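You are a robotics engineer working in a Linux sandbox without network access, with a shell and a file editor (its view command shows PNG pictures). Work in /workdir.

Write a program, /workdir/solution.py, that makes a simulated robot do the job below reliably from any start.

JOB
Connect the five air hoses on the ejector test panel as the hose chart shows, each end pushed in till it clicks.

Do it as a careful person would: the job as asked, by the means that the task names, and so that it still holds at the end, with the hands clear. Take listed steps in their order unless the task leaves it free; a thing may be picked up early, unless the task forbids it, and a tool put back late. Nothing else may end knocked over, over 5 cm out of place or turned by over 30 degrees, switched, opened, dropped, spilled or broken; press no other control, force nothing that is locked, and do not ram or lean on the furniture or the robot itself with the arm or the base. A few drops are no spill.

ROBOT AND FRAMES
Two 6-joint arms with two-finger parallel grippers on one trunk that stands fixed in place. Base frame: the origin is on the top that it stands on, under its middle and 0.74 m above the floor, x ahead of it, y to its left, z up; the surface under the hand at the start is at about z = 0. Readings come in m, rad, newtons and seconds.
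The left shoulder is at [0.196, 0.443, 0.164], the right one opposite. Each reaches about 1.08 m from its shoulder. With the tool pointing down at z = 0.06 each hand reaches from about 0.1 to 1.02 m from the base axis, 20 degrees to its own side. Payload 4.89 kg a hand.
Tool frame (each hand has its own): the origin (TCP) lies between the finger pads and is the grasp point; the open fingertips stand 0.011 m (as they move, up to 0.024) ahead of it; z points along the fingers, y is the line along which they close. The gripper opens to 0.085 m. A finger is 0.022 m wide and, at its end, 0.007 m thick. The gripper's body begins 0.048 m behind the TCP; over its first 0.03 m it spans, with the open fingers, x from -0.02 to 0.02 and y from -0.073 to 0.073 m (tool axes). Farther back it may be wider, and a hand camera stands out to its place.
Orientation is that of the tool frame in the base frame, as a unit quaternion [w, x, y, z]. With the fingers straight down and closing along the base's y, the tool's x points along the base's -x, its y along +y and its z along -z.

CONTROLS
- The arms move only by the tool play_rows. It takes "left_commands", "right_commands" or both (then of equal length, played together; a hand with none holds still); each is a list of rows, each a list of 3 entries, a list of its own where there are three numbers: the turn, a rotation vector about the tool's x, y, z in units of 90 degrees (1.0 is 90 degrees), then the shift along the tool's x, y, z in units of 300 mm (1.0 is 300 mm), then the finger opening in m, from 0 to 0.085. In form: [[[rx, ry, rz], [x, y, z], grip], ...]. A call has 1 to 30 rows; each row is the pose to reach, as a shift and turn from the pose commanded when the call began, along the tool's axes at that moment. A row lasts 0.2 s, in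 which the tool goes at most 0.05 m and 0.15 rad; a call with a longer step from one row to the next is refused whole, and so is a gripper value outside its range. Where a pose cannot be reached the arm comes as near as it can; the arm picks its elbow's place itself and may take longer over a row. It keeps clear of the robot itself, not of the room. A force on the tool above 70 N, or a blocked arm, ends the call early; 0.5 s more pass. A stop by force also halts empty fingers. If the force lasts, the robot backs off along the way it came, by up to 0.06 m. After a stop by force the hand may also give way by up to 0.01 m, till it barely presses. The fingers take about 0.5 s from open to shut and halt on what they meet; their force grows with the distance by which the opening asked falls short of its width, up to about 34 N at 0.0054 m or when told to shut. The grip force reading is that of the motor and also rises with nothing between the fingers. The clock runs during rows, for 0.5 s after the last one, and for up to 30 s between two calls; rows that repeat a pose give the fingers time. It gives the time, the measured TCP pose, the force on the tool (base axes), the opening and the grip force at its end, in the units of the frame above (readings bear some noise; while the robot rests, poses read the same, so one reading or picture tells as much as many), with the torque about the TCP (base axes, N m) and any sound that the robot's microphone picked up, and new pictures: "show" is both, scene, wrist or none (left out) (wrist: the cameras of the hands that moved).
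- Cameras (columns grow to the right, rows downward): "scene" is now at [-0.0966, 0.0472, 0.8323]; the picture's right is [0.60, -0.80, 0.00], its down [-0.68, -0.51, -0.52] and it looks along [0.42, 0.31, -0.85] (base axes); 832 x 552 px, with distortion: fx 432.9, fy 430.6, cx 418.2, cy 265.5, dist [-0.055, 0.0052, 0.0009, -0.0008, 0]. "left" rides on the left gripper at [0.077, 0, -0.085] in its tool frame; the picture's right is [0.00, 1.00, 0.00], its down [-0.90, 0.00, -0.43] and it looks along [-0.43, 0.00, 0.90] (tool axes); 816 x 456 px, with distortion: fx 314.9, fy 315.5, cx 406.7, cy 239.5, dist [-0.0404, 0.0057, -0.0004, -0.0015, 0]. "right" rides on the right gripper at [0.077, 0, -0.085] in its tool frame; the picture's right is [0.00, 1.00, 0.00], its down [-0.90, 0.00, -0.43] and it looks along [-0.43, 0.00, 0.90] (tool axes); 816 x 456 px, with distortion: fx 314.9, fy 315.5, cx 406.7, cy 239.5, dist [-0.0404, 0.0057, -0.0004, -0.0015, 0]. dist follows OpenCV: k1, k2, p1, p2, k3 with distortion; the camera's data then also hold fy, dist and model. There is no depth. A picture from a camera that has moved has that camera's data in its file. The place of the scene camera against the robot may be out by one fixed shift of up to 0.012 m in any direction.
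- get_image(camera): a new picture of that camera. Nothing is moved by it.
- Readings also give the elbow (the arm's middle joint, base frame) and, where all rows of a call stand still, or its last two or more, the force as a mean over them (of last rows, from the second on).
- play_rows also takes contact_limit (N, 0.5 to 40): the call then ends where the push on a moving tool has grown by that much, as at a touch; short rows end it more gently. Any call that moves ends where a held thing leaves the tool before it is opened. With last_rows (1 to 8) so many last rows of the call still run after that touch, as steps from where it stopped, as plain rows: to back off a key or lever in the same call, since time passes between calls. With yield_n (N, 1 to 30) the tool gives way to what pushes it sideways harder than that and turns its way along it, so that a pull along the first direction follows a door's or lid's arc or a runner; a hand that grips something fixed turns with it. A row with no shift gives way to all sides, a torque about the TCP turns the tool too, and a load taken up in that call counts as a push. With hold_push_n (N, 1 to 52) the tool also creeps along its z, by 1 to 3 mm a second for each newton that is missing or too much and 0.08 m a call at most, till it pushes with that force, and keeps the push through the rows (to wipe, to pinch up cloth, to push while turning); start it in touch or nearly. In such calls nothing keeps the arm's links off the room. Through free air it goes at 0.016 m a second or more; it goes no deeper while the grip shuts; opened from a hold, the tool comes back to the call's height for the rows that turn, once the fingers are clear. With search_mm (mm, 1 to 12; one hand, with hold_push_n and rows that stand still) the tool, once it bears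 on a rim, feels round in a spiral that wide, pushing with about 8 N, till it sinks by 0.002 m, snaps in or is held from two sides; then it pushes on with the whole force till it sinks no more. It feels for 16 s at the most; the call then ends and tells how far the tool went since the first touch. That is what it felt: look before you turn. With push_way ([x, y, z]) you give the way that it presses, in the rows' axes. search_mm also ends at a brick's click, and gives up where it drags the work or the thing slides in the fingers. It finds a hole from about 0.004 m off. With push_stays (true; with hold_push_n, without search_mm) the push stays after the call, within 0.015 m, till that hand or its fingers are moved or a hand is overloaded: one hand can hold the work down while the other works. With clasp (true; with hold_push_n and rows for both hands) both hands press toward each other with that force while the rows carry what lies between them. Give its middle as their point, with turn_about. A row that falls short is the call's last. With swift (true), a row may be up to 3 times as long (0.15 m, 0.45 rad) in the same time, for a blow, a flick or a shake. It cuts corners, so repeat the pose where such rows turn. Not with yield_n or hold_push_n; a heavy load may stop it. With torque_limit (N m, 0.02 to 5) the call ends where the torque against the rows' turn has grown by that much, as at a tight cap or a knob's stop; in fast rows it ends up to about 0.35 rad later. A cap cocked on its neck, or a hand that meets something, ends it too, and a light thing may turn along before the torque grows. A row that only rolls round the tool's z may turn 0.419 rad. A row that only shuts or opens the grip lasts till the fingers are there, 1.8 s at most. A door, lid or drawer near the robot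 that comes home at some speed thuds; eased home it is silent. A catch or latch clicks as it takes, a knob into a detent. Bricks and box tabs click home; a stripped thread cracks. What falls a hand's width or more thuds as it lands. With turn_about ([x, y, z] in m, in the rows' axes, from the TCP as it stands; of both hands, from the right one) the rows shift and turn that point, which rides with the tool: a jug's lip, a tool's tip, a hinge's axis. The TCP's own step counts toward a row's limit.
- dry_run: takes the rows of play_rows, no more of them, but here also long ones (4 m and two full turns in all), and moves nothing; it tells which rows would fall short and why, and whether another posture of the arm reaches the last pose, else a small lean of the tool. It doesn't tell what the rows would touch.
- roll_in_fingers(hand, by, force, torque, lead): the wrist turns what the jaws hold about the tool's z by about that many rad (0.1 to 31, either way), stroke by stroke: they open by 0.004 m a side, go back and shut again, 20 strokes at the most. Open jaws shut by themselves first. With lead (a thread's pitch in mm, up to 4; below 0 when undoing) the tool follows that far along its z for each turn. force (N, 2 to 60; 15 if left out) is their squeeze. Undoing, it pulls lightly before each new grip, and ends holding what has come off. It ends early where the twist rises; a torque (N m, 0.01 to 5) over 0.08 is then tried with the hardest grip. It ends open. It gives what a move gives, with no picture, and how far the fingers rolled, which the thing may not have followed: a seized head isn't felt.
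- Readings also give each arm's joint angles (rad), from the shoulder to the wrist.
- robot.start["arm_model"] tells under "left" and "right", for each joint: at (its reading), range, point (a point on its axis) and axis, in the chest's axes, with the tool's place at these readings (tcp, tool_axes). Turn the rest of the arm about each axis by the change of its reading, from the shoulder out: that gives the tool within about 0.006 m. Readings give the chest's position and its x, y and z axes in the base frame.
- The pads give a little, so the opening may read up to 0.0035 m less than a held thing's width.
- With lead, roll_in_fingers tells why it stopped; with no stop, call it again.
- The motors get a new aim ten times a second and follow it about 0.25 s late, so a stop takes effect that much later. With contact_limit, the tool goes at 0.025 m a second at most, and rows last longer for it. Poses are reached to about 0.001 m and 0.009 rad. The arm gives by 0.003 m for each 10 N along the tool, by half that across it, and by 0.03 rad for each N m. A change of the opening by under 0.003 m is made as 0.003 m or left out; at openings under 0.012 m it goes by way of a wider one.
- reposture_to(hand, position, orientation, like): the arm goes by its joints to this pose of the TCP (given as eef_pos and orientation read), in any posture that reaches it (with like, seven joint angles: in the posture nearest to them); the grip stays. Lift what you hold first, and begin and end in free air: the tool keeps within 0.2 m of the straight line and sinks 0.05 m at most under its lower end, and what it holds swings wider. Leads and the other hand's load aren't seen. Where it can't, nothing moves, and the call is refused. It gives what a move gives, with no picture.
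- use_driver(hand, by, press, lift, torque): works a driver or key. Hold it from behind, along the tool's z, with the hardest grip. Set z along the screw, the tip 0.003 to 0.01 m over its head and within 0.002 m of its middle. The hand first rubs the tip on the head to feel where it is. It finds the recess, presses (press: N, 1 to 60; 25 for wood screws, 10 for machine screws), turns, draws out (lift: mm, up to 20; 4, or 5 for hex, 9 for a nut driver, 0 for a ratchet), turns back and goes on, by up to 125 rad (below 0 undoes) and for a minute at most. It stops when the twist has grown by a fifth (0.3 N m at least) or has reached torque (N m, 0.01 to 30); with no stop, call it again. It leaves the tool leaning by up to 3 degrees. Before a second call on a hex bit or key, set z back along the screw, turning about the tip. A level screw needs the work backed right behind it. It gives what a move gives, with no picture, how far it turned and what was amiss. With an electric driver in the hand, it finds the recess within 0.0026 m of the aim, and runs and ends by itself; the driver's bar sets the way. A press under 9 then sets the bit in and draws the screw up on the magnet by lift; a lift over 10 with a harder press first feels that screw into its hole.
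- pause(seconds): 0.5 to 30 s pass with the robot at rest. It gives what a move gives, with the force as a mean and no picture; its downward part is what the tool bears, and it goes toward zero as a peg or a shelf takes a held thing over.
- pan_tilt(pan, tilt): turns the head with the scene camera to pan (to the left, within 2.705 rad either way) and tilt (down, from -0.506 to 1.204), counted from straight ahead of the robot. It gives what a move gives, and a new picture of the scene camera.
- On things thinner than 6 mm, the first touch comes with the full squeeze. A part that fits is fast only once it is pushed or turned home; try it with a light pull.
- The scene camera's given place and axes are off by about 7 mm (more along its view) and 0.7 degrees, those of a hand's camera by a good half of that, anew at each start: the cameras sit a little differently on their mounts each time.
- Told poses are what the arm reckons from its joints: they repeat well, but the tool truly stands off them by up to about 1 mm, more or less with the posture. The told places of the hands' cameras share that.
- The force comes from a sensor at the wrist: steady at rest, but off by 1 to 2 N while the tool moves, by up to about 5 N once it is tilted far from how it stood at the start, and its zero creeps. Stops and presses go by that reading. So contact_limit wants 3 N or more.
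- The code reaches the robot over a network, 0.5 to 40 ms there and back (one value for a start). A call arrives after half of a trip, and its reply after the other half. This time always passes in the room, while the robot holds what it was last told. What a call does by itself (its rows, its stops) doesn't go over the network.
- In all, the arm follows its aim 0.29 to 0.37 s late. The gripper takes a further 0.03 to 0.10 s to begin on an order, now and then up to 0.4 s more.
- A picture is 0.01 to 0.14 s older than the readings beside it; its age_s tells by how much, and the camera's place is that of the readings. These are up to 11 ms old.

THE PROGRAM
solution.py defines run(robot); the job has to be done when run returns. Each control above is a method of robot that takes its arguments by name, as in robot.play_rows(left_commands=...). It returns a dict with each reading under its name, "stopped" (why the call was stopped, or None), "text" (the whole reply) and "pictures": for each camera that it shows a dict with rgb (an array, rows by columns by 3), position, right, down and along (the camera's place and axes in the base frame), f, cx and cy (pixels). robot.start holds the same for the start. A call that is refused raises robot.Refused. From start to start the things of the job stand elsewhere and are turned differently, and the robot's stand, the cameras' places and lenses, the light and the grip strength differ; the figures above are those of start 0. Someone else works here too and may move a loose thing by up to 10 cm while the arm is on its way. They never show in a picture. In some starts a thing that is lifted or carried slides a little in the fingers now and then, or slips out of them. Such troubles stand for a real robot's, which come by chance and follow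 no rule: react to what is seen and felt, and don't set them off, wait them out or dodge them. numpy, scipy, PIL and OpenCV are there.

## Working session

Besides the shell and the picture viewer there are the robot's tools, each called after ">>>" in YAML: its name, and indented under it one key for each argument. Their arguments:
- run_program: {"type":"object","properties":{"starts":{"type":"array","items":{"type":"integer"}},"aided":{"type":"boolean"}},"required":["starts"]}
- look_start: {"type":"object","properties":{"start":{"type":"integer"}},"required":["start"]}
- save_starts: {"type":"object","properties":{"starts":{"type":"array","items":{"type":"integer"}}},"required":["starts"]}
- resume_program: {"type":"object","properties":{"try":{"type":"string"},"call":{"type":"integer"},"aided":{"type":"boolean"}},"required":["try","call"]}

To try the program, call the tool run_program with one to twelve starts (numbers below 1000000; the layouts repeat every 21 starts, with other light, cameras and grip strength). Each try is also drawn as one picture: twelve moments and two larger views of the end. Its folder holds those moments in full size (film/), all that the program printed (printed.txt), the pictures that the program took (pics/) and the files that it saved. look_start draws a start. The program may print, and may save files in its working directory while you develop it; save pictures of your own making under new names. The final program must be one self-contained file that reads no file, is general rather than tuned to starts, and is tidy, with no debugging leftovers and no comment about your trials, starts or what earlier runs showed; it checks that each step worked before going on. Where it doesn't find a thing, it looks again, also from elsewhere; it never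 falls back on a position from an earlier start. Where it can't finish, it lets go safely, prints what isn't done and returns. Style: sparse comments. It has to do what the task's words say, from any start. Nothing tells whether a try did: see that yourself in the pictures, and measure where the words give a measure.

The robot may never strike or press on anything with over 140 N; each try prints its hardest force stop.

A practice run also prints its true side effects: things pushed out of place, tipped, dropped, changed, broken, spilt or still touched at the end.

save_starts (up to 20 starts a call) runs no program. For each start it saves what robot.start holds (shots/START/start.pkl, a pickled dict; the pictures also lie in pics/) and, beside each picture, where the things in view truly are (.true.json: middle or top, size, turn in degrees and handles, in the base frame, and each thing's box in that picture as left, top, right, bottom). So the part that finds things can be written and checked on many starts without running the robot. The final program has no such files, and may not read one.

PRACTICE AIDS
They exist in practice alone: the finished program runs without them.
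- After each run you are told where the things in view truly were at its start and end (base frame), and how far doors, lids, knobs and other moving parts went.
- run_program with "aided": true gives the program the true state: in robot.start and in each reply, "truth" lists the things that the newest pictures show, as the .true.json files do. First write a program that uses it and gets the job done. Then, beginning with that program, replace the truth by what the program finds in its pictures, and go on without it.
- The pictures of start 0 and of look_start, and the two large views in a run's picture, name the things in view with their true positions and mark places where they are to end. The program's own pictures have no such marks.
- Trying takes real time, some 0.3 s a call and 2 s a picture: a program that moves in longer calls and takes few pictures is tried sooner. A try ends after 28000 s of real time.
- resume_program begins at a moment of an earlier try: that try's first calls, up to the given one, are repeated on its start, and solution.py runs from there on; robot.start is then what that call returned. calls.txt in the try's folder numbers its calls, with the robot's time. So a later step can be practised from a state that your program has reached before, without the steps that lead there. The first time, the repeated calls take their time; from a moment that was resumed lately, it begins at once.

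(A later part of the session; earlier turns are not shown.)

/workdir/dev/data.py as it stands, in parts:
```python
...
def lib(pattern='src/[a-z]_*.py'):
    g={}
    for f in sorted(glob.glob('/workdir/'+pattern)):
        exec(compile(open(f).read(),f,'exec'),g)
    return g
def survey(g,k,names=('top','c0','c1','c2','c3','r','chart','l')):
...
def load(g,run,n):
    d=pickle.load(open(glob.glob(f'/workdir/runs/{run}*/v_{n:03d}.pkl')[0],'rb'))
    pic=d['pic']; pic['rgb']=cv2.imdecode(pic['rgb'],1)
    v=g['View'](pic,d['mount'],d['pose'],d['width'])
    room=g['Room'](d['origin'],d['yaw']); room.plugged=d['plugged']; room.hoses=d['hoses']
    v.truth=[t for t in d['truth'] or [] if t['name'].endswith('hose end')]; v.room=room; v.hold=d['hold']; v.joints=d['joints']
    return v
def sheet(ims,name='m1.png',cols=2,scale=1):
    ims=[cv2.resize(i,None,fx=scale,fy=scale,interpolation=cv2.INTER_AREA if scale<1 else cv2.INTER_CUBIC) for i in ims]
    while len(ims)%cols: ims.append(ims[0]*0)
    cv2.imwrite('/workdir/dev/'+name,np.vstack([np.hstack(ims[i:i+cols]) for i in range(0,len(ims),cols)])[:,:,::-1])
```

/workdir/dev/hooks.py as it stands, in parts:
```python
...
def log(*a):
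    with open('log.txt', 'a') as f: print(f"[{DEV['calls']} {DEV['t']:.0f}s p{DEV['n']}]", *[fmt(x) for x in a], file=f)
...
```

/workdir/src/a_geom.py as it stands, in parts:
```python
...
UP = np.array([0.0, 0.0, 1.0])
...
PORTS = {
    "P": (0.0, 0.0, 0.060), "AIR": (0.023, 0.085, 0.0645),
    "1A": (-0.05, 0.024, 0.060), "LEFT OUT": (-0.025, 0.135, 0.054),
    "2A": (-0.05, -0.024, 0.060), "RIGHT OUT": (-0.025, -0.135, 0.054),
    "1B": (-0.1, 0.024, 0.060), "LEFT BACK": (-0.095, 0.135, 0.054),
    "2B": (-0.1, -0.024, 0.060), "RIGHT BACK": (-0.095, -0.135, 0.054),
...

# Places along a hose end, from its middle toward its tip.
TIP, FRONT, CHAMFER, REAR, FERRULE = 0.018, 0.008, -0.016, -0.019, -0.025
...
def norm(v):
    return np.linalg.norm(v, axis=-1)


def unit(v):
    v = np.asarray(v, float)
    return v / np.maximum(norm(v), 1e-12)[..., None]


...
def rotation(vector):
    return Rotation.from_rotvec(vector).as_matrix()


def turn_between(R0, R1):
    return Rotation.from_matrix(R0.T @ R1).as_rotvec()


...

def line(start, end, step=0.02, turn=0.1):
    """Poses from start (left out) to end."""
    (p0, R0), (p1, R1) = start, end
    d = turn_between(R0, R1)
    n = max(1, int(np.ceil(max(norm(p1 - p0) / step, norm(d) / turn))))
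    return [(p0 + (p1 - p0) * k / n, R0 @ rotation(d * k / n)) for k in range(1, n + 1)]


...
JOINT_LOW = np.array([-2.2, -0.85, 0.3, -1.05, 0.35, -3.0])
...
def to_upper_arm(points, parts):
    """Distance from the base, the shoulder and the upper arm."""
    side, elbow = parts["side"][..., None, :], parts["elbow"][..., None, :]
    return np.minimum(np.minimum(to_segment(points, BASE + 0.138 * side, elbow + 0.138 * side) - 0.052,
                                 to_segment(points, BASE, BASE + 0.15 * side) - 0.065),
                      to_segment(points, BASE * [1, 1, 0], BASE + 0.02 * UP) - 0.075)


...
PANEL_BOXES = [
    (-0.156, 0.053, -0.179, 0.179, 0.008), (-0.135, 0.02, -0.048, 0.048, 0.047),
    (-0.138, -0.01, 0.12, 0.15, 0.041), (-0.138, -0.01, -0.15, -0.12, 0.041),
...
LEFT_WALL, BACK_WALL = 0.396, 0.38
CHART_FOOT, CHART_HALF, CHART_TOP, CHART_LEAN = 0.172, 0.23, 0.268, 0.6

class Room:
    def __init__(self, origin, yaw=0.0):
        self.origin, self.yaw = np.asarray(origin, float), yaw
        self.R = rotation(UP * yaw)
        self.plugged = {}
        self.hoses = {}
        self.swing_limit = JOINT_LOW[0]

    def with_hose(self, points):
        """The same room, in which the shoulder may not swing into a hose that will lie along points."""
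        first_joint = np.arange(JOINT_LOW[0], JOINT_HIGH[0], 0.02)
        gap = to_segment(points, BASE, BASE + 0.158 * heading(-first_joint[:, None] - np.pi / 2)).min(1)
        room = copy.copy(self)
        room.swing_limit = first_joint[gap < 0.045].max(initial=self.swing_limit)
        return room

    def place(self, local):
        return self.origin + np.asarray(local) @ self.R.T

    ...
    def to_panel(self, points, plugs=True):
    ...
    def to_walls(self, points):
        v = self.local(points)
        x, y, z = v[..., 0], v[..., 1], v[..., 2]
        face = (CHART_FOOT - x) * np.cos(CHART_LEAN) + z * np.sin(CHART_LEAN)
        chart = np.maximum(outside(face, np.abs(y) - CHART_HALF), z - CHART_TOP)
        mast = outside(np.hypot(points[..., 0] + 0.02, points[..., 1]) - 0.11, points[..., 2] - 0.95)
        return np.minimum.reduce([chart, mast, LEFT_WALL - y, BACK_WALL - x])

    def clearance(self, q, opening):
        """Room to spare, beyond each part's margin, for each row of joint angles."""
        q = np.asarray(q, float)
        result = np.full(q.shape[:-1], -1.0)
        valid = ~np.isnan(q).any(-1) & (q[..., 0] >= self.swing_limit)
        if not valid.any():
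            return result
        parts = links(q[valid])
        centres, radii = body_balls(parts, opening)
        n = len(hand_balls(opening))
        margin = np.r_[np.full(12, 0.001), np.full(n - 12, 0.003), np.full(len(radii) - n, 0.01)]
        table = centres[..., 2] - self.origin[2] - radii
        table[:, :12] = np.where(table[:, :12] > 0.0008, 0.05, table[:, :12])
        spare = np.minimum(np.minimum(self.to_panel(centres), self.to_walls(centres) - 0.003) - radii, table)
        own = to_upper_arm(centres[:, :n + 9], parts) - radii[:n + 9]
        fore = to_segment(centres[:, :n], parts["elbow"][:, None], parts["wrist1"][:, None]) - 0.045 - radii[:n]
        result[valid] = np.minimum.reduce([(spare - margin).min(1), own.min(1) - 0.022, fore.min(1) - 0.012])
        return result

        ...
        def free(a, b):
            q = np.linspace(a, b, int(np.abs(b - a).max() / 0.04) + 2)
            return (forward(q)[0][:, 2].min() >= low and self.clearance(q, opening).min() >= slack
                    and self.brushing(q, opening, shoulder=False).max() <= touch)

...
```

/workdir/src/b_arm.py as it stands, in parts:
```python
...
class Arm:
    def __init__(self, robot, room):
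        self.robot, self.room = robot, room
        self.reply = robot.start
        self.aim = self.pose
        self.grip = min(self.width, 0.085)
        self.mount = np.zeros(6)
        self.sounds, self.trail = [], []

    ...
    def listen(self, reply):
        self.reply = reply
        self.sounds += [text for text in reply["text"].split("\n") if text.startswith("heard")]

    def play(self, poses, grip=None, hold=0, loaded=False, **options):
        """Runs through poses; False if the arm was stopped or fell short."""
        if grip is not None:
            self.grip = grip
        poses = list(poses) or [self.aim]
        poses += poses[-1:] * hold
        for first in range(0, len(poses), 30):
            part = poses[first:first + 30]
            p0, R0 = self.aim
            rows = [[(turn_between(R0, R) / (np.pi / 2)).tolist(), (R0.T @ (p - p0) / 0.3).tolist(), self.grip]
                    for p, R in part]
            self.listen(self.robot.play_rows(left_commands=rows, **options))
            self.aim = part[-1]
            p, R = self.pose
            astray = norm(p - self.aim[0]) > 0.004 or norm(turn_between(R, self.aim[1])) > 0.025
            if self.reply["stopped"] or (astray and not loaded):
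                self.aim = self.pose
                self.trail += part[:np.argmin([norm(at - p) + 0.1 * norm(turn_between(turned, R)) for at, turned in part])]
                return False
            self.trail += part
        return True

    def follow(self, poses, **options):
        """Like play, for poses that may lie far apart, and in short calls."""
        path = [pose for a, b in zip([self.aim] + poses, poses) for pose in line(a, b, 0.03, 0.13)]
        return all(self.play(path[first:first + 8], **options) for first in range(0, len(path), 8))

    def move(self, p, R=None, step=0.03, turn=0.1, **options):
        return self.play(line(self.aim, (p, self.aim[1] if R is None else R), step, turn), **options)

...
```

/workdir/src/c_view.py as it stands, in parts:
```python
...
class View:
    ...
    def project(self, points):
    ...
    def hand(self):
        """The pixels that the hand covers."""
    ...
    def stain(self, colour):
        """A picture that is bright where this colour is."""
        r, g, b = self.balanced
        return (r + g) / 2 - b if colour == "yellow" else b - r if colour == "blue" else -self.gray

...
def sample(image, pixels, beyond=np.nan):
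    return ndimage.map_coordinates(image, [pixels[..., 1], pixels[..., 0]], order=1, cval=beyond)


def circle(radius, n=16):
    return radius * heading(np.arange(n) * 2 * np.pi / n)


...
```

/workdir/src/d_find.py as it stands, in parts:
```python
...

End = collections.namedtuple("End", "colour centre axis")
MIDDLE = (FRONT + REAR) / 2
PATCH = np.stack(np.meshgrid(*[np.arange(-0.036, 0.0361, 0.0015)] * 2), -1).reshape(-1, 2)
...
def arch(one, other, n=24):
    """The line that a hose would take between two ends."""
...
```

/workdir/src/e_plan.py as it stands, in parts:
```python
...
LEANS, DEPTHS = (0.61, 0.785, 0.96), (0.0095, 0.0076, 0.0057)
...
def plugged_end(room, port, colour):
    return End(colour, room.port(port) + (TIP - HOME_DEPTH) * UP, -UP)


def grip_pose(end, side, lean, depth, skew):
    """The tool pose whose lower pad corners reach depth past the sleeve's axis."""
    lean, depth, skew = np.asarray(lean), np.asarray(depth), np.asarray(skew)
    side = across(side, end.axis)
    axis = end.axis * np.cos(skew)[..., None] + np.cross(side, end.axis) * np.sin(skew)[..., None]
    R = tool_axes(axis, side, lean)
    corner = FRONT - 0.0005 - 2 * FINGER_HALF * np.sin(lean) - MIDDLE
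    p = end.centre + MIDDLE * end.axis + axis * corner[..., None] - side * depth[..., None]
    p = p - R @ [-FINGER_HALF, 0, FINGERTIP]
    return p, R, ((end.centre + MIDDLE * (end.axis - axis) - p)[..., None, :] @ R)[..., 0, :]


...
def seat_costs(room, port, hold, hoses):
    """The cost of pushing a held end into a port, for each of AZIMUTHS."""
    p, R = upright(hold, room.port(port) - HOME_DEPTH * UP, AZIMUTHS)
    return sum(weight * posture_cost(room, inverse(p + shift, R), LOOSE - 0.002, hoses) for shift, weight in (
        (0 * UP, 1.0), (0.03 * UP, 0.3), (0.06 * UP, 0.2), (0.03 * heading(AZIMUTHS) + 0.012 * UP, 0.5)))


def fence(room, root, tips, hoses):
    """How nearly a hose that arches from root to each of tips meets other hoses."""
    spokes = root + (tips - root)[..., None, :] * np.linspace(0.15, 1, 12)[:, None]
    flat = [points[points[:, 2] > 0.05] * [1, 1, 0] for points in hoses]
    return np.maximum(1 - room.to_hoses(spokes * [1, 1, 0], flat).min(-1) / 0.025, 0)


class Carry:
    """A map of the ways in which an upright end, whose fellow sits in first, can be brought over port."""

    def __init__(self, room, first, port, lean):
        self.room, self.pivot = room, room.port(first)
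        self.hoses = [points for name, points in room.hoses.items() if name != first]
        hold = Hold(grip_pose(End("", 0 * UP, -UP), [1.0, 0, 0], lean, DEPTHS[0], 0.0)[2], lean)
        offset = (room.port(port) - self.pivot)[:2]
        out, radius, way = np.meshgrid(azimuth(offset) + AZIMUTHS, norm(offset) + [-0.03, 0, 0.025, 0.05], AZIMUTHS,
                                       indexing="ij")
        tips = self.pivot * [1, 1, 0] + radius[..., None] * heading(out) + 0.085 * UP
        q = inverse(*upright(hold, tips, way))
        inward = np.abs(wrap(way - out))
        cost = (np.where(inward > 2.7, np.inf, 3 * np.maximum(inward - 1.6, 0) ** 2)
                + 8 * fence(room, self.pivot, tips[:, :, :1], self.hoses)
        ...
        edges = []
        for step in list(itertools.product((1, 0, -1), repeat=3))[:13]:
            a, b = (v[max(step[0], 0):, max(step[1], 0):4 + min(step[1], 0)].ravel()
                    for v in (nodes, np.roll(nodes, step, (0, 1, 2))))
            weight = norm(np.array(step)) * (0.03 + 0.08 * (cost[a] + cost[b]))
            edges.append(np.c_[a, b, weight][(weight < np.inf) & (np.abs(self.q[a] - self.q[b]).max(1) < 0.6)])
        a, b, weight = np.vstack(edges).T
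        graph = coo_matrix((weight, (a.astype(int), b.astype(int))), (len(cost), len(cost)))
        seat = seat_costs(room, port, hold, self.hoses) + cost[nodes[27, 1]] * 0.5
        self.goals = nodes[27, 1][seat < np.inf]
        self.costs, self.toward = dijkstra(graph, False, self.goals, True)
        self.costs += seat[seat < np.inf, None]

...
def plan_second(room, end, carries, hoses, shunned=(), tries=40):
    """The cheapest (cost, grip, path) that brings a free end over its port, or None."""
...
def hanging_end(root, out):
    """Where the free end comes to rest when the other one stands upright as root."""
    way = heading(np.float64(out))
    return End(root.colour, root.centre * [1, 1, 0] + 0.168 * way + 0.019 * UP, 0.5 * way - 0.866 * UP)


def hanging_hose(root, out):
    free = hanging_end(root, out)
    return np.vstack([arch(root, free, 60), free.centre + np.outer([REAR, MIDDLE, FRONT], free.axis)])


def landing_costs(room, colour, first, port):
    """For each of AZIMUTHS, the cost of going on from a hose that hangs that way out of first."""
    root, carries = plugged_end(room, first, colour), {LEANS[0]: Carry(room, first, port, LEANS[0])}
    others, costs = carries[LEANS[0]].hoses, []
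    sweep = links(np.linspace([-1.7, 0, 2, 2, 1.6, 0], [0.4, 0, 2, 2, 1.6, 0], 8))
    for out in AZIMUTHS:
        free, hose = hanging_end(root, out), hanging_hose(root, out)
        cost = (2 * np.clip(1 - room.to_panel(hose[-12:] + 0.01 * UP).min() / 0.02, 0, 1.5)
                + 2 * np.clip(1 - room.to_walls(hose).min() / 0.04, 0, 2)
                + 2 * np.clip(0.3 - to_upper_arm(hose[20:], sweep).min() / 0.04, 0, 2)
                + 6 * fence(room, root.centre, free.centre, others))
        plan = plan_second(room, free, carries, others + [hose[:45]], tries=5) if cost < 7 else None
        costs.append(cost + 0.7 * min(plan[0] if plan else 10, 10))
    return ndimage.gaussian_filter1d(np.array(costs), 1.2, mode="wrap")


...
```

View /workdir/dev/m1.png

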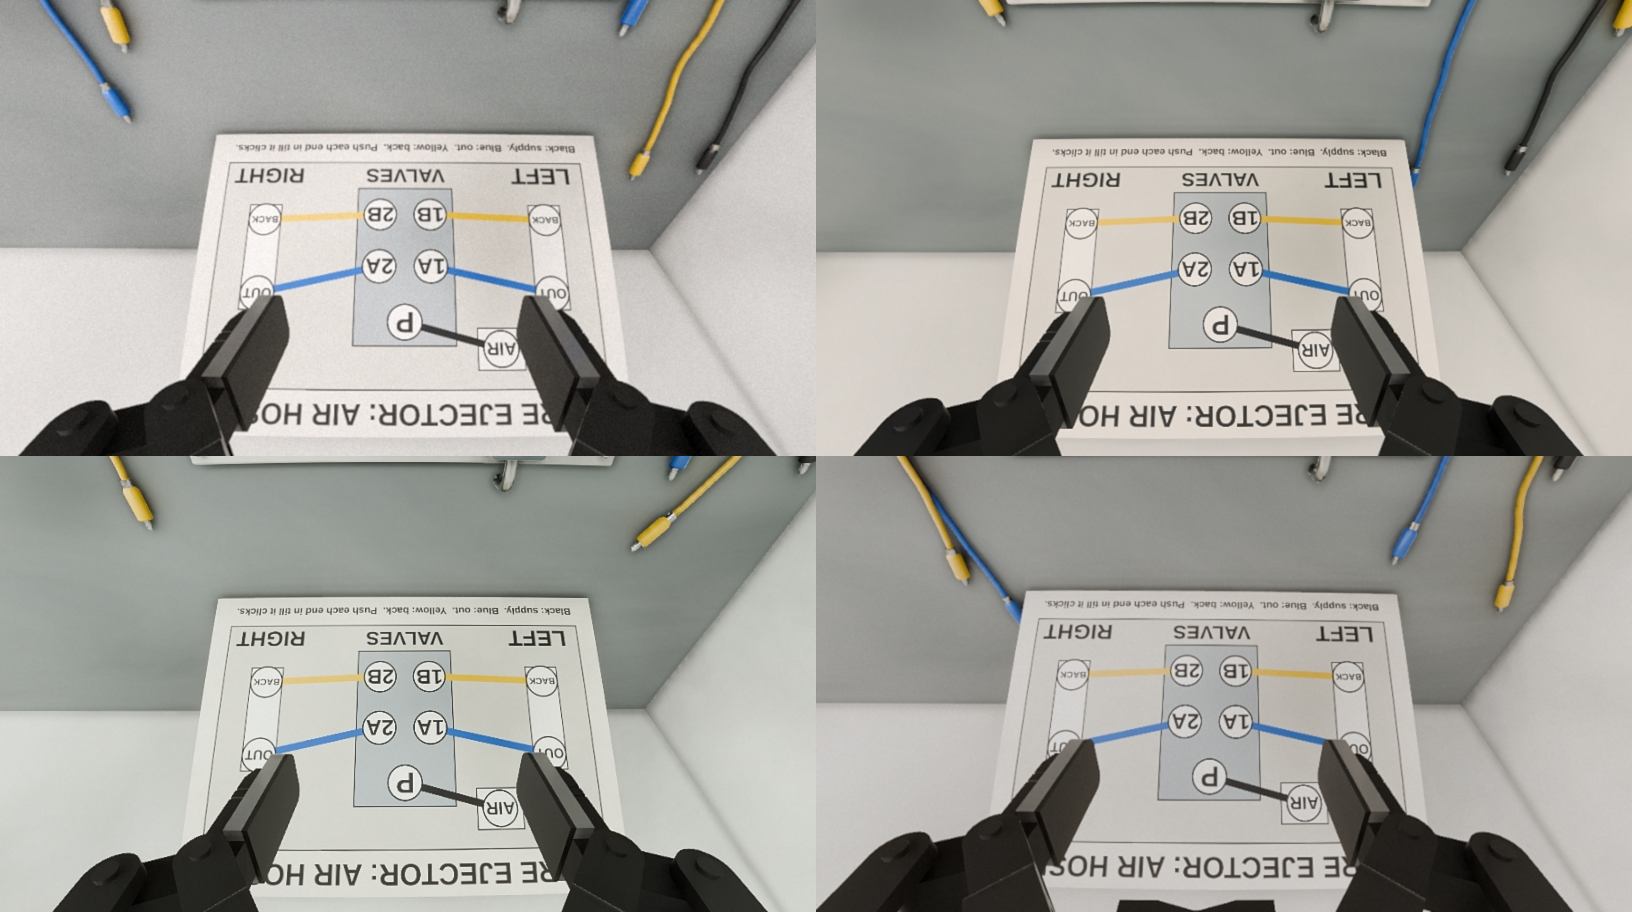

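```bash
cd /workdir/dev && export OMP_NUM_THREADS=1 && cat > t20.py <<'EOF'
from data import *
g=lib('src/[a-e]_*.py'); globals().update(g)
ims=[]
for k in range(21):
    views,room,_=survey(g,k,('chart',))
    d=glob.glob(f'/workdir/runs/01[012]_start{k}')[0]
    t=pickle.load(open(f'{d}/v_chart.pkl','rb'))[3]
    for e in t or []:
        if 'chart' in e['name']: print(k,np.round(np.array(e['centre'])-room.origin,3),{a:b for a,b in e.items() if a not in('centre','box','name')})
    v=views['chart']
    s,y=np.meshgrid(np.arange(0.33,0,-0.001),np.arange(0.25,-0.25,-0.001),indexing='ij')
    pts=room.place(np.stack([0.175+s*np.sin(0.6),y,s*np.cos(0.6)],-1))
    px=v.project(pts).astype(np.float32)
    if k in (0,5,13,15,2,9): ims.append(cv2.remap(v.rgb,px[...,0],px[...,1],cv2.INTER_CUBIC))
sheet(ims,cols=3)
EOF
python t20.py
```

```text
0 [ 0.272 -0.     0.132] {'size': [0.42, 0.193, 0.265], 'yaw': -90.0, 'tilt': 0, 'foot_top_z': [0.0, 0.265]}
1 [ 0.273 -0.001  0.132] {'size': [0.42, 0.193, 0.265], 'yaw': -90.0, 'tilt': 0, 'foot_top_z': [0.0, 0.265]}
2 [ 0.271 -0.001  0.133] {'size': [0.42, 0.193, 0.265], 'yaw': -90.0, 'tilt': 0, 'foot_top_z': [0.0, 0.265]}
12 [0.272 0.001 0.133] {'size': [0.42, 0.193, 0.265], 'yaw': -90.0, 'tilt': 0, 'foot_top_z': [0.0, 0.265]}
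13 [ 0.273 -0.007  0.134] {'size': [0.42, 0.193, 0.265], 'yaw': -90.0, 'tilt': 0, 'foot_top_z': [0.0, 0.265]}
14 [0.276 0.017 0.132] {'size': [0.42, 0.193, 0.265], 'yaw': -90.0, 'tilt': 0, 'foot_top_z': [0.0, 0.265]}
15 [ 0.273 -0.002  0.134] {'size': [0.42, 0.193, 0.265], 'yaw': -90.0, 'tilt': 0, 'foot_top_z': [0.0, 0.265]}
16 [ 0.272 -0.001  0.134] {'size': [0.42, 0.193, 0.265], 'yaw': -90.0, 'tilt': 0, 'foot_top_z': [0.0, 0.265]}
17 [0.272 0.001 0.133] {'size': [0.42, 0.193, 0.265], 'yaw': -90.0, 'tilt': 0, 'foot_top_z': [0.0, 0.265]}
18 [ 0.272 -0.002  0.133] {'size': [0.42, 0.193, 0.265], 'yaw': -90.0, 'tilt': 0, 'foot_top_z': [0.0, 0.265]}
19 [0.273 0.001 0.133] {'size': [0.42, 0.193, 0.265], 'yaw': -90.0, 'tilt': 0, 'foot_top_z': [0.0, 0.265]}
20 [ 0.277 -0.018  0.133] {'size': [0.42, 0.193, 0.265], 'yaw': -90.0, 'tilt': 0, 'foot_top_z': [0.0, 0.265]}
```

View /workdir/dev/m1.png

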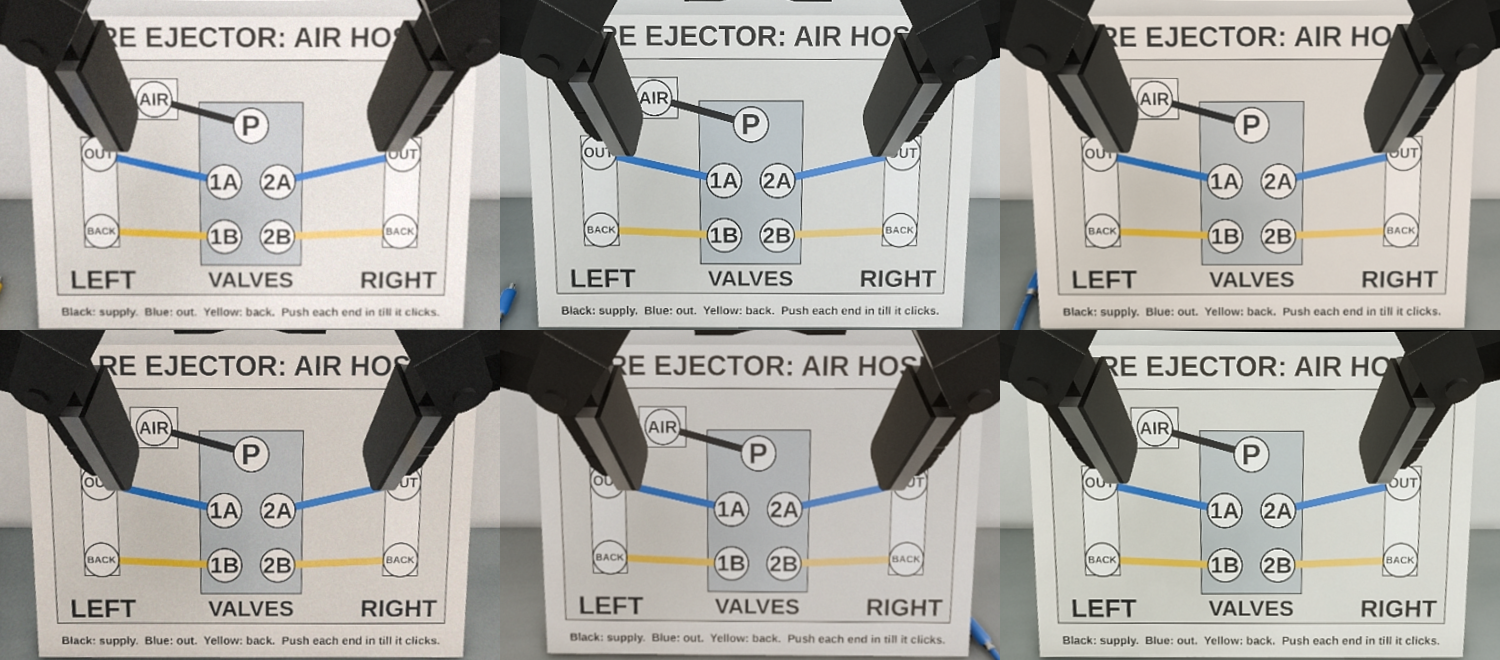

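```bash
cd /workdir && export OMP_NUM_THREADS=1 && cat >> src/c_view.py <<'EOF'


def read_chart(view, room):
    """The hoses that the chart draws on its plan of the panel, or None."""
    def on_chart(plan):
        slope = np.array([[np.sin(CHART_LEAN), 0, np.cos(CHART_LEAN)], [0, 1, 0]])
        return view.project(room.place([CHART_FOOT, 0, 0] + plan @ slope))

    ink = np.minimum(cv2.morphologyEx(view.gray, cv2.MORPH_BLACKHAT, np.ones((5, 5))), 20)
    spots = CHART_SCALE * np.array(list(PORTS.values()))[:, :2]
    shifts = np.stack(np.meshgrid(np.arange(0.17, 0.24, 0.001), np.arange(-0.04, 0.04, 0.001)), -1).reshape(-1, 2)
    rings = [sample(ink, on_chart(shifts[:, None, None] + spots[:, None] + circle(r, 16)[:, :2]), 0.0).mean((1, 2))
             for r in (0.0175, 0.021)]
    spots = dict(zip(PORTS, spots + shifts[(rings[0] - rings[1]).argmax()]))
    tints = {colour: view.stain(colour) / (view.gray + 20) for colour in ("yellow", "blue")}
    tints["black"] = -0.3 * np.log(view.gray + 20) - tints["blue"]
    lines = []
    for ports, (colour, tint) in itertools.product(itertools.combinations(PORTS, 2), tints.items()):
        a, b = spots[ports[0]], spots[ports[1]]
        way = unit(b - a)
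        points = np.linspace(a + 0.022 * way, b - 0.022 * way, 30)[:, None]
        pixels = on_chart(points + np.outer([-0.009, 0.009, -0.002, 0, 0.002], way[::-1] * [1, -1]))
        values = sample(tint, pixels)[(sample(view.hand.astype(np.float32), pixels) == 0).all(1)]
        if len(values) > 12:
            lines.append((np.percentile(values[:, 2:].max(1) - values[:, :2].max(1), 15), Hose(colour, ports)))
    hoses = []
    for strength, hose in sorted(lines, reverse=True):
        if strength > 0.07 and not any(set(hose.ports) & set(other.ports) for other in hoses):
            hoses.append(hose)
    print([(round(float(s), 2), *h) for s, h in sorted(lines, reverse=True)[4:7]], np.round(spots['P'], 3), (rings[0] - rings[1]).max().round(1))  #dev
    return hoses if 2 * len(hoses) == len(PORTS) else None
EOF
python - <<'EOF'
import re
p='/workdir/src/a_geom.py'; s=open(p).read()
s=s.replace("CHART_FOOT, CHART_HALF, CHART_TOP, CHART_LEAN = 0.172, 0.23, 0.268, 0.6","CHART_FOOT, CHART_HALF, CHART_TOP, CHART_LEAN, CHART_SCALE = 0.172, 0.23, 0.268, 0.6, 1.11")
s=s.replace('''# Places along a hose end''','''Hose = collections.namedtuple("Hose", "colour ports")
End = collections.namedtuple("End", "colour centre axis")

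# Places along a hose end''')
open(p,'w').write(s)
p='/workdir/src/d_find.py'; s=open(p).read()
s=s.replace('End = collections.namedtuple("End", "colour centre axis")\n','')
open(p,'w').write(s)
EOF
cd dev && cat > t20.py <<'EOF'
from data import *
import time
g=lib('src/[a-e]_*.py'); globals().update(g)
for k in range(21):
    views,room,_=survey(g,k,('chart',)); t=time.time()
    h=read_chart(views['chart'],room)
    if not h or sorted(h)!=sorted([('black', ('P', 'AIR')), ('blue', ('1A', 'LEFT OUT')), ('blue', ('2A', 'RIGHT OUT')), ('yellow', ('1B', 'LEFT BACK')), ('yellow', ('2B', 'RIGHT BACK'))]): print('BAD',k,h)
print(time.time()-t)
EOF
python t20.py
```

```text
[(0.44, 'black', ('2B', 'RIGHT BACK')), (0.34, 'yellow', ('2B', 'RIGHT BACK')), (0.32, 'black', ('P', 'AIR'))] [0.206 0.   ] 12.8
BAD 0 [Hose(colour='blue', ports=('1A', 'LEFT OUT')), Hose(colour='black', ports=('1B', 'LEFT BACK')), Hose(colour='blue', ports=('2A', 'RIGHT OUT')), Hose(colour='black', ports=('2B', 'RIGHT BACK')), Hose(colour='black', ports=('P', 'AIR'))]
[(0.4, 'black', ('2B', 'RIGHT BACK')), (0.32, 'black', ('P', 'AIR')), (0.31, 'yellow', ('2B', 'RIGHT BACK'))] [ 0.206 -0.001] 12.9
BAD 1 [Hose(colour='blue', ports=('1A', 'LEFT OUT')), Hose(colour='black', ports=('1B', 'LEFT BACK')), Hose(colour='blue', ports=('2A', 'RIGHT OUT')), Hose(colour='black', ports=('2B', 'RIGHT BACK')), Hose(colour='black', ports=('P', 'AIR'))]
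[(0.44, 'black', ('2B', 'RIGHT BACK')), (0.34, 'yellow', ('2B', 'RIGHT BACK')), (0.29, 'black', ('P', 'AIR'))] [0.208 0.   ] 13.1
BAD 2 [Hose(colour='blue', ports=('1A', 'LEFT OUT')), Hose(colour='black', ports=('1B', 'LEFT BACK')), Hose(colour='blue', ports=('2A', 'RIGHT OUT')), Hose(colour='black', ports=('2B', 'RIGHT BACK')), Hose(colour='black', ports=('P', 'AIR'))]
[(0.41, 'black', ('2B', 'RIGHT BACK')), (0.32, 'yellow', ('2B', 'RIGHT BACK')), (0.2, 'black', ('P', 'AIR'))] [ 0.207 -0.001] 13.6
BAD 3 [Hose(colour='blue', ports=('1A', 'LEFT OUT')), Hose(colour='black', ports=('1B', 'LEFT BACK')), Hose(colour='blue', ports=('2A', 'RIGHT OUT')), Hose(colour='black', ports=('2B', 'RIGHT BACK')), Hose(colour='black', ports=('P', 'AIR'))]
[(0.36, 'black', ('2B', 'RIGHT BACK')), (0.33, 'black', ('P', 'AIR')), (0.28, 'yellow', ('2B', 'RIGHT BACK'))] [0.207 0.   ] 12.7
BAD 4 [Hose(colour='blue', ports=('1A', 'LEFT OUT')), Hose(colour='black', ports=('1B', 'LEFT BACK')), Hose(colour='blue', ports=('2A', 'RIGHT OUT')), Hose(colour='black', ports=('2B', 'RIGHT BACK')), Hose(colour='black', ports=('P', 'AIR'))]
[(0.5, 'black', ('2B', 'RIGHT BACK')), (0.39, 'yellow', ('2B', 'RIGHT BACK')), (0.29, 'black', ('P', 'AIR'))] [ 0.207 -0.001] 13.1
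BAD 5 [Hose(colour='blue', ports=('1A', 'LEFT OUT')), Hose(colour='black', ports=('1B', 'LEFT BACK')), Hose(colour='blue', ports=('2A', 'RIGHT OUT')), Hose(colour='black', ports=('2B', 'RIGHT BACK')), Hose(colour='black', ports=('P', 'AIR'))]
[(0.37, 'black', ('2B', 'RIGHT BACK')), (0.31, 'black', ('P', 'AIR')), (0.29, 'yellow', ('2B', 'RIGHT BACK'))] [ 0.209 -0.007] 12.3
BAD 6 [Hose(colour='blue', ports=('1A', 'LEFT OUT')), Hose(colour='black', ports=('1B', 'LEFT BACK')), Hose(colour='blue', ports=('2A', 'RIGHT OUT')), Hose(colour='black', ports=('2B', 'RIGHT BACK')), Hose(colour='black', ports=('P', 'AIR'))]
[(0.36, 'black', ('2B', 'RIGHT BACK')), (0.35, 'black', ('P', 'AIR')), (0.29, 'yellow', ('2B', 'RIGHT BACK'))] [ 0.21  -0.007] 9.6
BAD 7 [Hose(colour='blue', ports=('1A', 'LEFT OUT')), Hose(colour='black', ports=('1B', 'LEFT BACK')), Hose(colour='blue', ports=('2A', 'RIGHT OUT')), Hose(colour='black', ports=('2B', 'RIGHT BACK')), Hose(colour='black', ports=('P', 'AIR'))]
[(0.47, 'black', ('2B', 'RIGHT BACK')), (0.36, 'yellow', ('2B', 'RIGHT BACK')), (0.27, 'black', ('P', 'AIR'))] [0.207 0.   ] 13.0
BAD 8 [Hose(colour='blue', ports=('1A', 'LEFT OUT')), Hose(colour='black', ports=('1B', 'LEFT BACK')), Hose(colour='blue', ports=('2A', 'RIGHT OUT')), Hose(colour='black', ports=('2B', 'RIGHT BACK')), Hose(colour='black', ports=('P', 'AIR'))]
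[(0.58, 'black', ('2B', 'RIGHT BACK')), (0.47, 'yellow', ('2B', 'RIGHT BACK')), (0.28, 'black', ('P', 'AIR'))] [0.208 0.   ] 13.0
BAD 9 [Hose(colour='blue', ports=('1A', 'LEFT OUT')), Hose(colour='black', ports=('1B', 'LEFT BACK')), Hose(colour='blue', ports=('2A', 'RIGHT OUT')), Hose(colour='black', ports=('2B', 'RIGHT BACK')), Hose(colour='black', ports=('P', 'AIR'))]
[(0.5, 'black', ('2B', 'RIGHT BACK')), (0.4, 'yellow', ('2B', 'RIGHT BACK')), (0.29, 'black', ('P', 'AIR'))] [0.208 0.   ] 14.2
BAD 10 [Hose(colour='blue', ports=('1A', 'LEFT OUT')), Hose(colour='black', ports=('1B', 'LEFT BACK')), Hose(colour='blue', ports=('2A', 'RIGHT OUT')), Hose(colour='black', ports=('2B', 'RIGHT BACK')), Hose(colour='black', ports=('P', 'AIR'))]
[(0.38, 'black', ('2B', 'RIGHT BACK')), (0.3, 'yellow', ('2B', 'RIGHT BACK')), (0.28, 'black', ('P', 'AIR'))] [0.209 0.005] 12.1
BAD 11 [Hose(colour='blue', ports=('1A', 'LEFT OUT')), Hose(colour='black', ports=('1B', 'LEFT BACK')), Hose(colour='blue', ports=('2A', 'RIGHT OUT')), Hose(colour='black', ports=('2B', 'RIGHT BACK')), Hose(colour='black', ports=('P', 'AIR'))]
[(0.65, 'black', ('2B', 'RIGHT BACK')), (0.52, 'yellow', ('2B', 'RIGHT BACK')), (0.25, 'black', ('P', 'AIR'))] [0.207 0.   ] 12.6
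BAD 12 [Hose(colour='blue', ports=('1A', 'LEFT OUT')), Hose(colour='black', ports=('1B', 'LEFT BACK')), Hose(colour='blue', ports=('2A', 'RIGHT OUT')), Hose(colour='black', ports=('2B', 'RIGHT BACK')), Hose(colour='black', ports=('P', 'AIR'))]
[(0.37, 'black', ('P', 'AIR')), (0.35, 'black', ('2B', 'RIGHT BACK')), (0.28, 'yellow', ('2B', 'RIGHT BACK'))] [ 0.209 -0.008] 11.9
BAD 13 [Hose(colour='blue', ports=('1A', 'LEFT OUT')), Hose(colour='blue', ports=('2A', 'RIGHT OUT')), Hose(colour='black', ports=('1B', 'LEFT BACK')), Hose(colour='black', ports=('P', 'AIR')), Hose(colour='black', ports=('2B', 'RIGHT BACK'))]
[(0.47, 'black', ('2B', 'RIGHT BACK')), (0.37, 'yellow', ('2B', 'RIGHT BACK')), (0.33, 'black', ('P', 'AIR'))] [0.209 0.016] 11.8
BAD 14 [Hose(colour='blue', ports=('1A', 'LEFT OUT')), Hose(colour='black', ports=('1B', 'LEFT BACK')), Hose(colour='blue', ports=('2A', 'RIGHT OUT')), Hose(colour='black', ports=('2B', 'RIGHT BACK')), Hose(colour='black', ports=('P', 'AIR'))]
[(0.45, 'black', ('2B', 'RIGHT BACK')), (0.36, 'yellow', ('2B', 'RIGHT BACK')), (0.35, 'black', ('P', 'AIR'))] [ 0.208 -0.001] 13.3
BAD 15 [Hose(colour='blue', ports=('1A', 'LEFT OUT')), Hose(colour='blue', ports=('2A', 'RIGHT OUT')), Hose(colour='black', ports=('1B', 'LEFT BACK')), Hose(colour='black', ports=('2B', 'RIGHT BACK')), Hose(colour='black', ports=('P', 'AIR'))]
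[(0.41, 'black', ('2B', 'RIGHT BACK')), (0.32, 'yellow', ('2B', 'RIGHT BACK')), (0.24, 'black', ('P', 'AIR'))] [0.208 0.001] 13.5
BAD 16 [Hose(colour='blue', ports=('1A', 'LEFT OUT')), Hose(colour='black', ports=('1B', 'LEFT BACK')), Hose(colour='blue', ports=('2A', 'RIGHT OUT')), Hose(colour='black', ports=('2B', 'RIGHT BACK')), Hose(colour='black', ports=('P', 'AIR'))]
[(0.4, 'black', ('2B', 'RIGHT BACK')), (0.33, 'black', ('P', 'AIR')), (0.31, 'yellow', ('2B', 'RIGHT BACK'))] [0.207 0.   ] 12.8
BAD 17 [Hose(colour='blue', ports=('1A', 'LEFT OUT')), Hose(colour='black', ports=('1B', 'LEFT BACK')), Hose(colour='blue', ports=('2A', 'RIGHT OUT')), Hose(colour='black', ports=('2B', 'RIGHT BACK')), Hose(colour='black', ports=('P', 'AIR'))]
[(0.51, 'black', ('2B', 'RIGHT BACK')), (0.41, 'yellow', ('2B', 'RIGHT BACK')), (0.37, 'black', ('P', 'AIR'))] [0.207 0.   ] 12.8
BAD 18 [Hose(colour='blue', ports=('1A', 'LEFT OUT')), Hose(colour='blue', ports=('2A', 'RIGHT OUT')), Hose(colour='black', ports=('1B', 'LEFT BACK')), Hose(colour='black', ports=('2B', 'RIGHT BACK')), Hose(colour='black', ports=('P', 'AIR'))]
[(0.45, 'black', ('2B', 'RIGHT BACK')), (0.35, 'yellow', ('2B', 'RIGHT BACK')), (0.27, 'black', ('P', 'AIR'))] [0.207 0.   ] 12.3
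BAD 19 [Hose(colour='blue', ports=('1A', 'LEFT OUT')), Hose(colour='black', ports=('1B', 'LEFT BACK')), Hose(colour='blue', ports=('2A', 'RIGHT OUT')), Hose(colour='black', ports=('2B', 'RIGHT BACK')), Hose(colour='black', ports=('P', 'AIR'))]
[(0.39, 'black', ('2B', 'RIGHT BACK')), (0.36, 'black', ('P', 'AIR')), (0.31, 'yellow', ('2B', 'RIGHT BACK'))] [ 0.211 -0.018] 9.7
BAD 20 [Hose(colour='blue', ports=('1A', 'LEFT OUT')), Hose(colour='black', ports=('1B', 'LEFT BACK')), Hose(colour='blue', ports=('2A', 'RIGHT OUT')), Hose(colour='black', ports=('2B', 'RIGHT BACK')), Hose(colour='black', ports=('P', 'AIR'))]
0.3126964569091797
```

```bash
cd /workdir && export OMP_NUM_THREADS=1 && sed -i 's/    tints\["black"\] = -0.3 \* np.log(view.gray + 20) - tints\["blue"\]/    tints["black"] = -0.3 * np.log(view.gray + 20) - 0.3 * np.abs(tints["blue"])/' src/c_view.py && sed -i 's/    print(\[(round(float(s), 2), \*h) for s, h in sorted(lines, reverse=True)\[4:7\]\].*#dev/    print([(round(float(s), 2), h[0]) for s, h in sorted(lines, reverse=True)[3:7]])  #dev/' src/c_view.py && cd dev && python t20.py | cut -c1-100
```

```text
[(0.34, 'yellow'), (0.3, 'black'), (0.01, 'yellow'), (0.01, 'yellow')]
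[(0.31, 'yellow'), (0.27, 'black'), (0.03, 'yellow'), (0.01, 'yellow')]
[(0.34, 'yellow'), (0.27, 'black'), (0.0, 'yellow'), (0.0, 'yellow')]
[(0.32, 'yellow'), (0.26, 'black'), (0.05, 'blue'), (0.0, 'yellow')]
[(0.28, 'yellow'), (0.28, 'black'), (0.03, 'yellow'), (0.0, 'yellow')]
[(0.39, 'yellow'), (0.28, 'black'), (0.01, 'yellow'), (0.0, 'yellow')]
[(0.29, 'yellow'), (0.28, 'black'), (0.02, 'yellow'), (0.01, 'yellow')]
[(0.29, 'yellow'), (0.24, 'black'), (0.07, 'yellow'), (0.01, 'yellow')]
[(0.36, 'yellow'), (0.28, 'black'), (0.0, 'yellow'), (0.0, 'blue')]
[(0.47, 'yellow'), (0.29, 'black'), (0.01, 'yellow'), (0.0, 'yellow')]
[(0.4, 'yellow'), (0.3, 'black'), (0.01, 'yellow'), (0.01, 'yellow')]
[(0.3, 'yellow'), (0.28, 'black'), (0.0, 'yellow'), (0.0, 'yellow')]
[(0.52, 'yellow'), (0.31, 'black'), (0.04, 'blue'), (0.0, 'black')]
[(0.28, 'yellow'), (0.25, 'black'), (0.06, 'yellow'), (0.01, 'yellow')]
[(0.37, 'yellow'), (0.3, 'black'), (0.02, 'yellow'), (0.01, 'yellow')]
[(0.36, 'yellow'), (0.28, 'black'), (0.04, 'yellow'), (0.01, 'yellow')]
[(0.32, 'yellow'), (0.27, 'black'), (0.02, 'blue'), (0.0, 'yellow')]
[(0.31, 'yellow'), (0.27, 'black'), (0.05, 'yellow'), (0.01, 'yellow')]
[(0.41, 'yellow'), (0.3, 'black'), (0.04, 'yellow'), (0.01, 'yellow')]
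[(0.35, 'yellow'), (0.29, 'black'), (0.0, 'yellow'), (0.0, 'yellow')]
[(0.31, 'yellow'), (0.22, 'black'), (0.09, 'yellow'), (0.02, 'yellow')]
0.31824350357055664
```

```bash
cd /workdir && cp -r src /tmp/src_before_ctx && python - <<'EOF'
def edit(p, *pairs):
    s=open(p).read()
    for a,b in pairs:
        assert s.count(a)==1,(p,a,s.count(a))
        s=s.replace(a,b)
    open(p,'w').write(s)
edit('src/c_view.py',("strength > 0.07","strength > 0.12"),
 ("    print([(round(float(s), 2), h[0]) for s, h in sorted(lines, reverse=True)[3:7]])  #dev\n",""))
edit('src/a_geom.py',
 ("first_joint[gap < 0.045]","first_joint[gap < 0.049]"),
 ("valid = ~np.isnan(q).any(-1) & (q[..., 0] >= self.swing_limit)","valid = ~np.isnan(q).any(-1)"),
 ("result[valid] = np.minimum.reduce([(spare - margin).min(1), own.min(1) - 0.022, fore.min(1) - 0.012])",
  "result[valid] = np.minimum.reduce([(spare - margin).min(1), own.min(1) - 0.022, fore.min(1) - 0.012,\n                                           0.16 * (q[valid][:, 0] - self.swing_limit)])"),
 ("self.swing_limit = JOINT_LOW[0]","self.swing_limit = -np.pi"),
 ("(-0.156, 0.053, -0.179, 0.179, 0.008)","(-0.156, 0.053, -0.179, 0.179, 0.009)"))
edit('src/b_arm.py',
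 ("        self.sounds, self.trail = [], []","        self.heard, self.trail = set(), []"),
 ('''        self.sounds += [text for text in reply["text"].split("\\n") if text.startswith("heard")]''',
  '''        self.heard |= {sound for text in reply["text"].split("\\n") if text.startswith("heard")
                       for sound in ("snap", "pop") if sound in text}'''),
 ('''        poses = list(poses) or [self.aim]
        poses += poses[-1:] * hold
''','''        poses = chain([self.aim] + (poses or [self.aim]), 0.048, 0.145)
        poses += poses[-1:] * hold
'''),
 ('''        path = [pose for a, b in zip([self.aim] + poses, poses) for pose in line(a, b, 0.03, 0.13)]
''','''        path = chain([self.aim] + poses, 0.03, 0.13)
'''),
 ("return self.play(line(self.aim, (p, self.aim[1] if R is None else R), step, turn), **options)",
  "return self.play(chain([self.aim, (p, self.aim[1] if R is None else R)], step, turn), **options)"))
edit('src/a_geom.py',
 ('''def line(start, end, step=0.02, turn=0.1):
    """Poses from start (left out) to end."""
    (p0, R0), (p1, R1) = start, end
    d = turn_between(R0, R1)
    n = max(1, int(np.ceil(max(norm(p1 - p0) / step, norm(d) / turn))))
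    return [(p0 + (p1 - p0) * k / n, R0 @ rotation(d * k / n)) for k in range(1, n + 1)]
''','''def chain(poses, step, turn):
    """Short steps through poses; the first pose is left out."""
    steps = []
    for (p0, R0), (p1, R1) in zip(poses, poses[1:]):
        d = turn_between(R0, R1)
        n = max(1, int(np.ceil(max(norm(p1 - p0) / step, norm(d) / turn))))
        steps += [(p0 + (p1 - p0) * k / n, R0 @ rotation(d * k / n)) for k in range(1, n + 1)]
    return steps
'''))
edit('src/e_plan.py',
 ('''def grip_pose(''','''def seated_arch(room, hose):
    return arch(*(plugged_end(room, port, hose.colour) for port in hose.ports), 60)


def fellow(hose, port):
    return hose.ports[hose.ports[0] == port]


def next_hoses(room, hoses):
    """The like hoses nearest the robot; but those on the right go last if one of them would pen the shoulder in."""
    middles = {hose: np.mean([PORTS[port] for port in hose.ports], 0) for hose in hoses}
    penned = any(room.with_hose(seated_arch(room, hose)).swing_limit > -1.5 for hose in hoses)
    ranks = {hose: (penned and y < 0, round(x, 2), hose.colour) for hose, (x, y, _) in middles.items()}
    return [hose for hose in hoses if ranks[hose] == min(ranks.values())]


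def grip_pose('''),
 ('''    """A map of the ways in which an upright end, whose fellow sits in first, can be brought over port."""

    def __init__(self, room, first, port, lean):
        self.room, self.pivot = room, room.port(first)
        self.hoses = [points for name, points in room.hoses.items() if name != first]
''','''    """A map of the ways in which the free end of a hose that sits in first can be brought over its port."""

    def __init__(self, room, hose, first, lean):
        self.room, self.pivot = room, room.port(first)
        self.hoses = [points for other, points in room.hoses.items() if other != hose]
        port, penned = fellow(hose, first), room.with_hose(seated_arch(room, hose))
'''),
 ("seat = seat_costs(room, port, hold, self.hoses) + cost","seat = seat_costs(penned, port, hold, self.hoses) + cost"),
 ('''def landing_costs(room, colour, first, port):''','''def landing_costs(room, hose, first):'''),
 ("root, carries = plugged_end(room, first, colour), {LEANS[0]: Carry(room, first, port, LEANS[0])}",
  "root, carries = plugged_end(room, first, hose.colour), {LEANS[0]: Carry(room, hose, first, LEANS[0])}"),
 ('''        free, hose = hanging_end(root, out), hanging_hose(root, out)
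        cost = (2 * np.clip(1 - room.to_panel(hose[-12:] + 0.01 * UP).min() / 0.02, 0, 1.5)
                + 2 * np.clip(1 - room.to_walls(hose).min() / 0.04, 0, 2)
                + 2 * np.clip(0.3 - to_upper_arm(hose[20:], sweep).min() / 0.04, 0, 2)
                + 6 * fence(room, root.centre, free.centre, others))
        plan = plan_second(room, free, carries, others + [hose[:45]], tries=5) if cost < 7 else None
''','''        free, points = hanging_end(root, out), hanging_hose(root, out)
        cost = (2 * np.clip(1 - room.to_panel(points[-12:] + 0.01 * UP).min() / 0.02, 0, 1.5)
                + 2 * np.clip(1 - room.to_walls(points).min() / 0.04, 0, 2)
                + 2 * np.clip(0.3 - to_upper_arm(points[20:], sweep).min() / 0.04, 0, 2)
                + 6 * fence(room, root.centre, free.centre, others))
        plan = plan_second(room, free, carries, others + [points[:45]], tries=5) if cost < 7 else None
'''))
EOF
grep -n "line(" src/*.py | grep -v outline; grep -n "FAIL\|def follow" -A3 src/b_arm.py | head; sed -n 1,200p runs/017_start5/log.txt | grep -n "seat\|STEP" | head -20
```

```text
58:    def follow(self, poses, **options):
59-        """Like play, for poses that may lie far apart, and in short calls."""
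60-        path = chain([self.aim] + poses, 0.03, 0.13)
61-        return all(self.play(path[first:first + 8], **options) for first in range(0, len(path), 8))
2:[11 20s p5] STEP yellow 2B RIGHT BACK False
20:[41 87s p16]   seat 1B way -60.0000 mouth-port [ 0.2099  0.1003 -0.418 ]
36:[59 110s p16] STEP yellow 1B LEFT BACK True
50:[83 150s p25]   seat LEFT BACK way 80.0000 mouth-port [-0.0618  0.0172 -0.2691]
69:[107 180s p28] STEP yellow 2B RIGHT BACK False
89:[148 286s p43]   seat RIGHT BACK way 30.0000 mouth-port [-0.3607  0.5376 -0.1521]
106:[168 312s p43] STEP yellow RIGHT BACK 2B True
120:[195 363s p52]   seat 2B way -120.0000 mouth-port [-0.2714 -0.2482 -0.2677]
140:[221 396s p55] STEP blue 2A RIGHT OUT False
157:[249 460s p66]   seat 1A way -70.0000 mouth-port [ 0.1845 -0.0728 -0.413 ]
```

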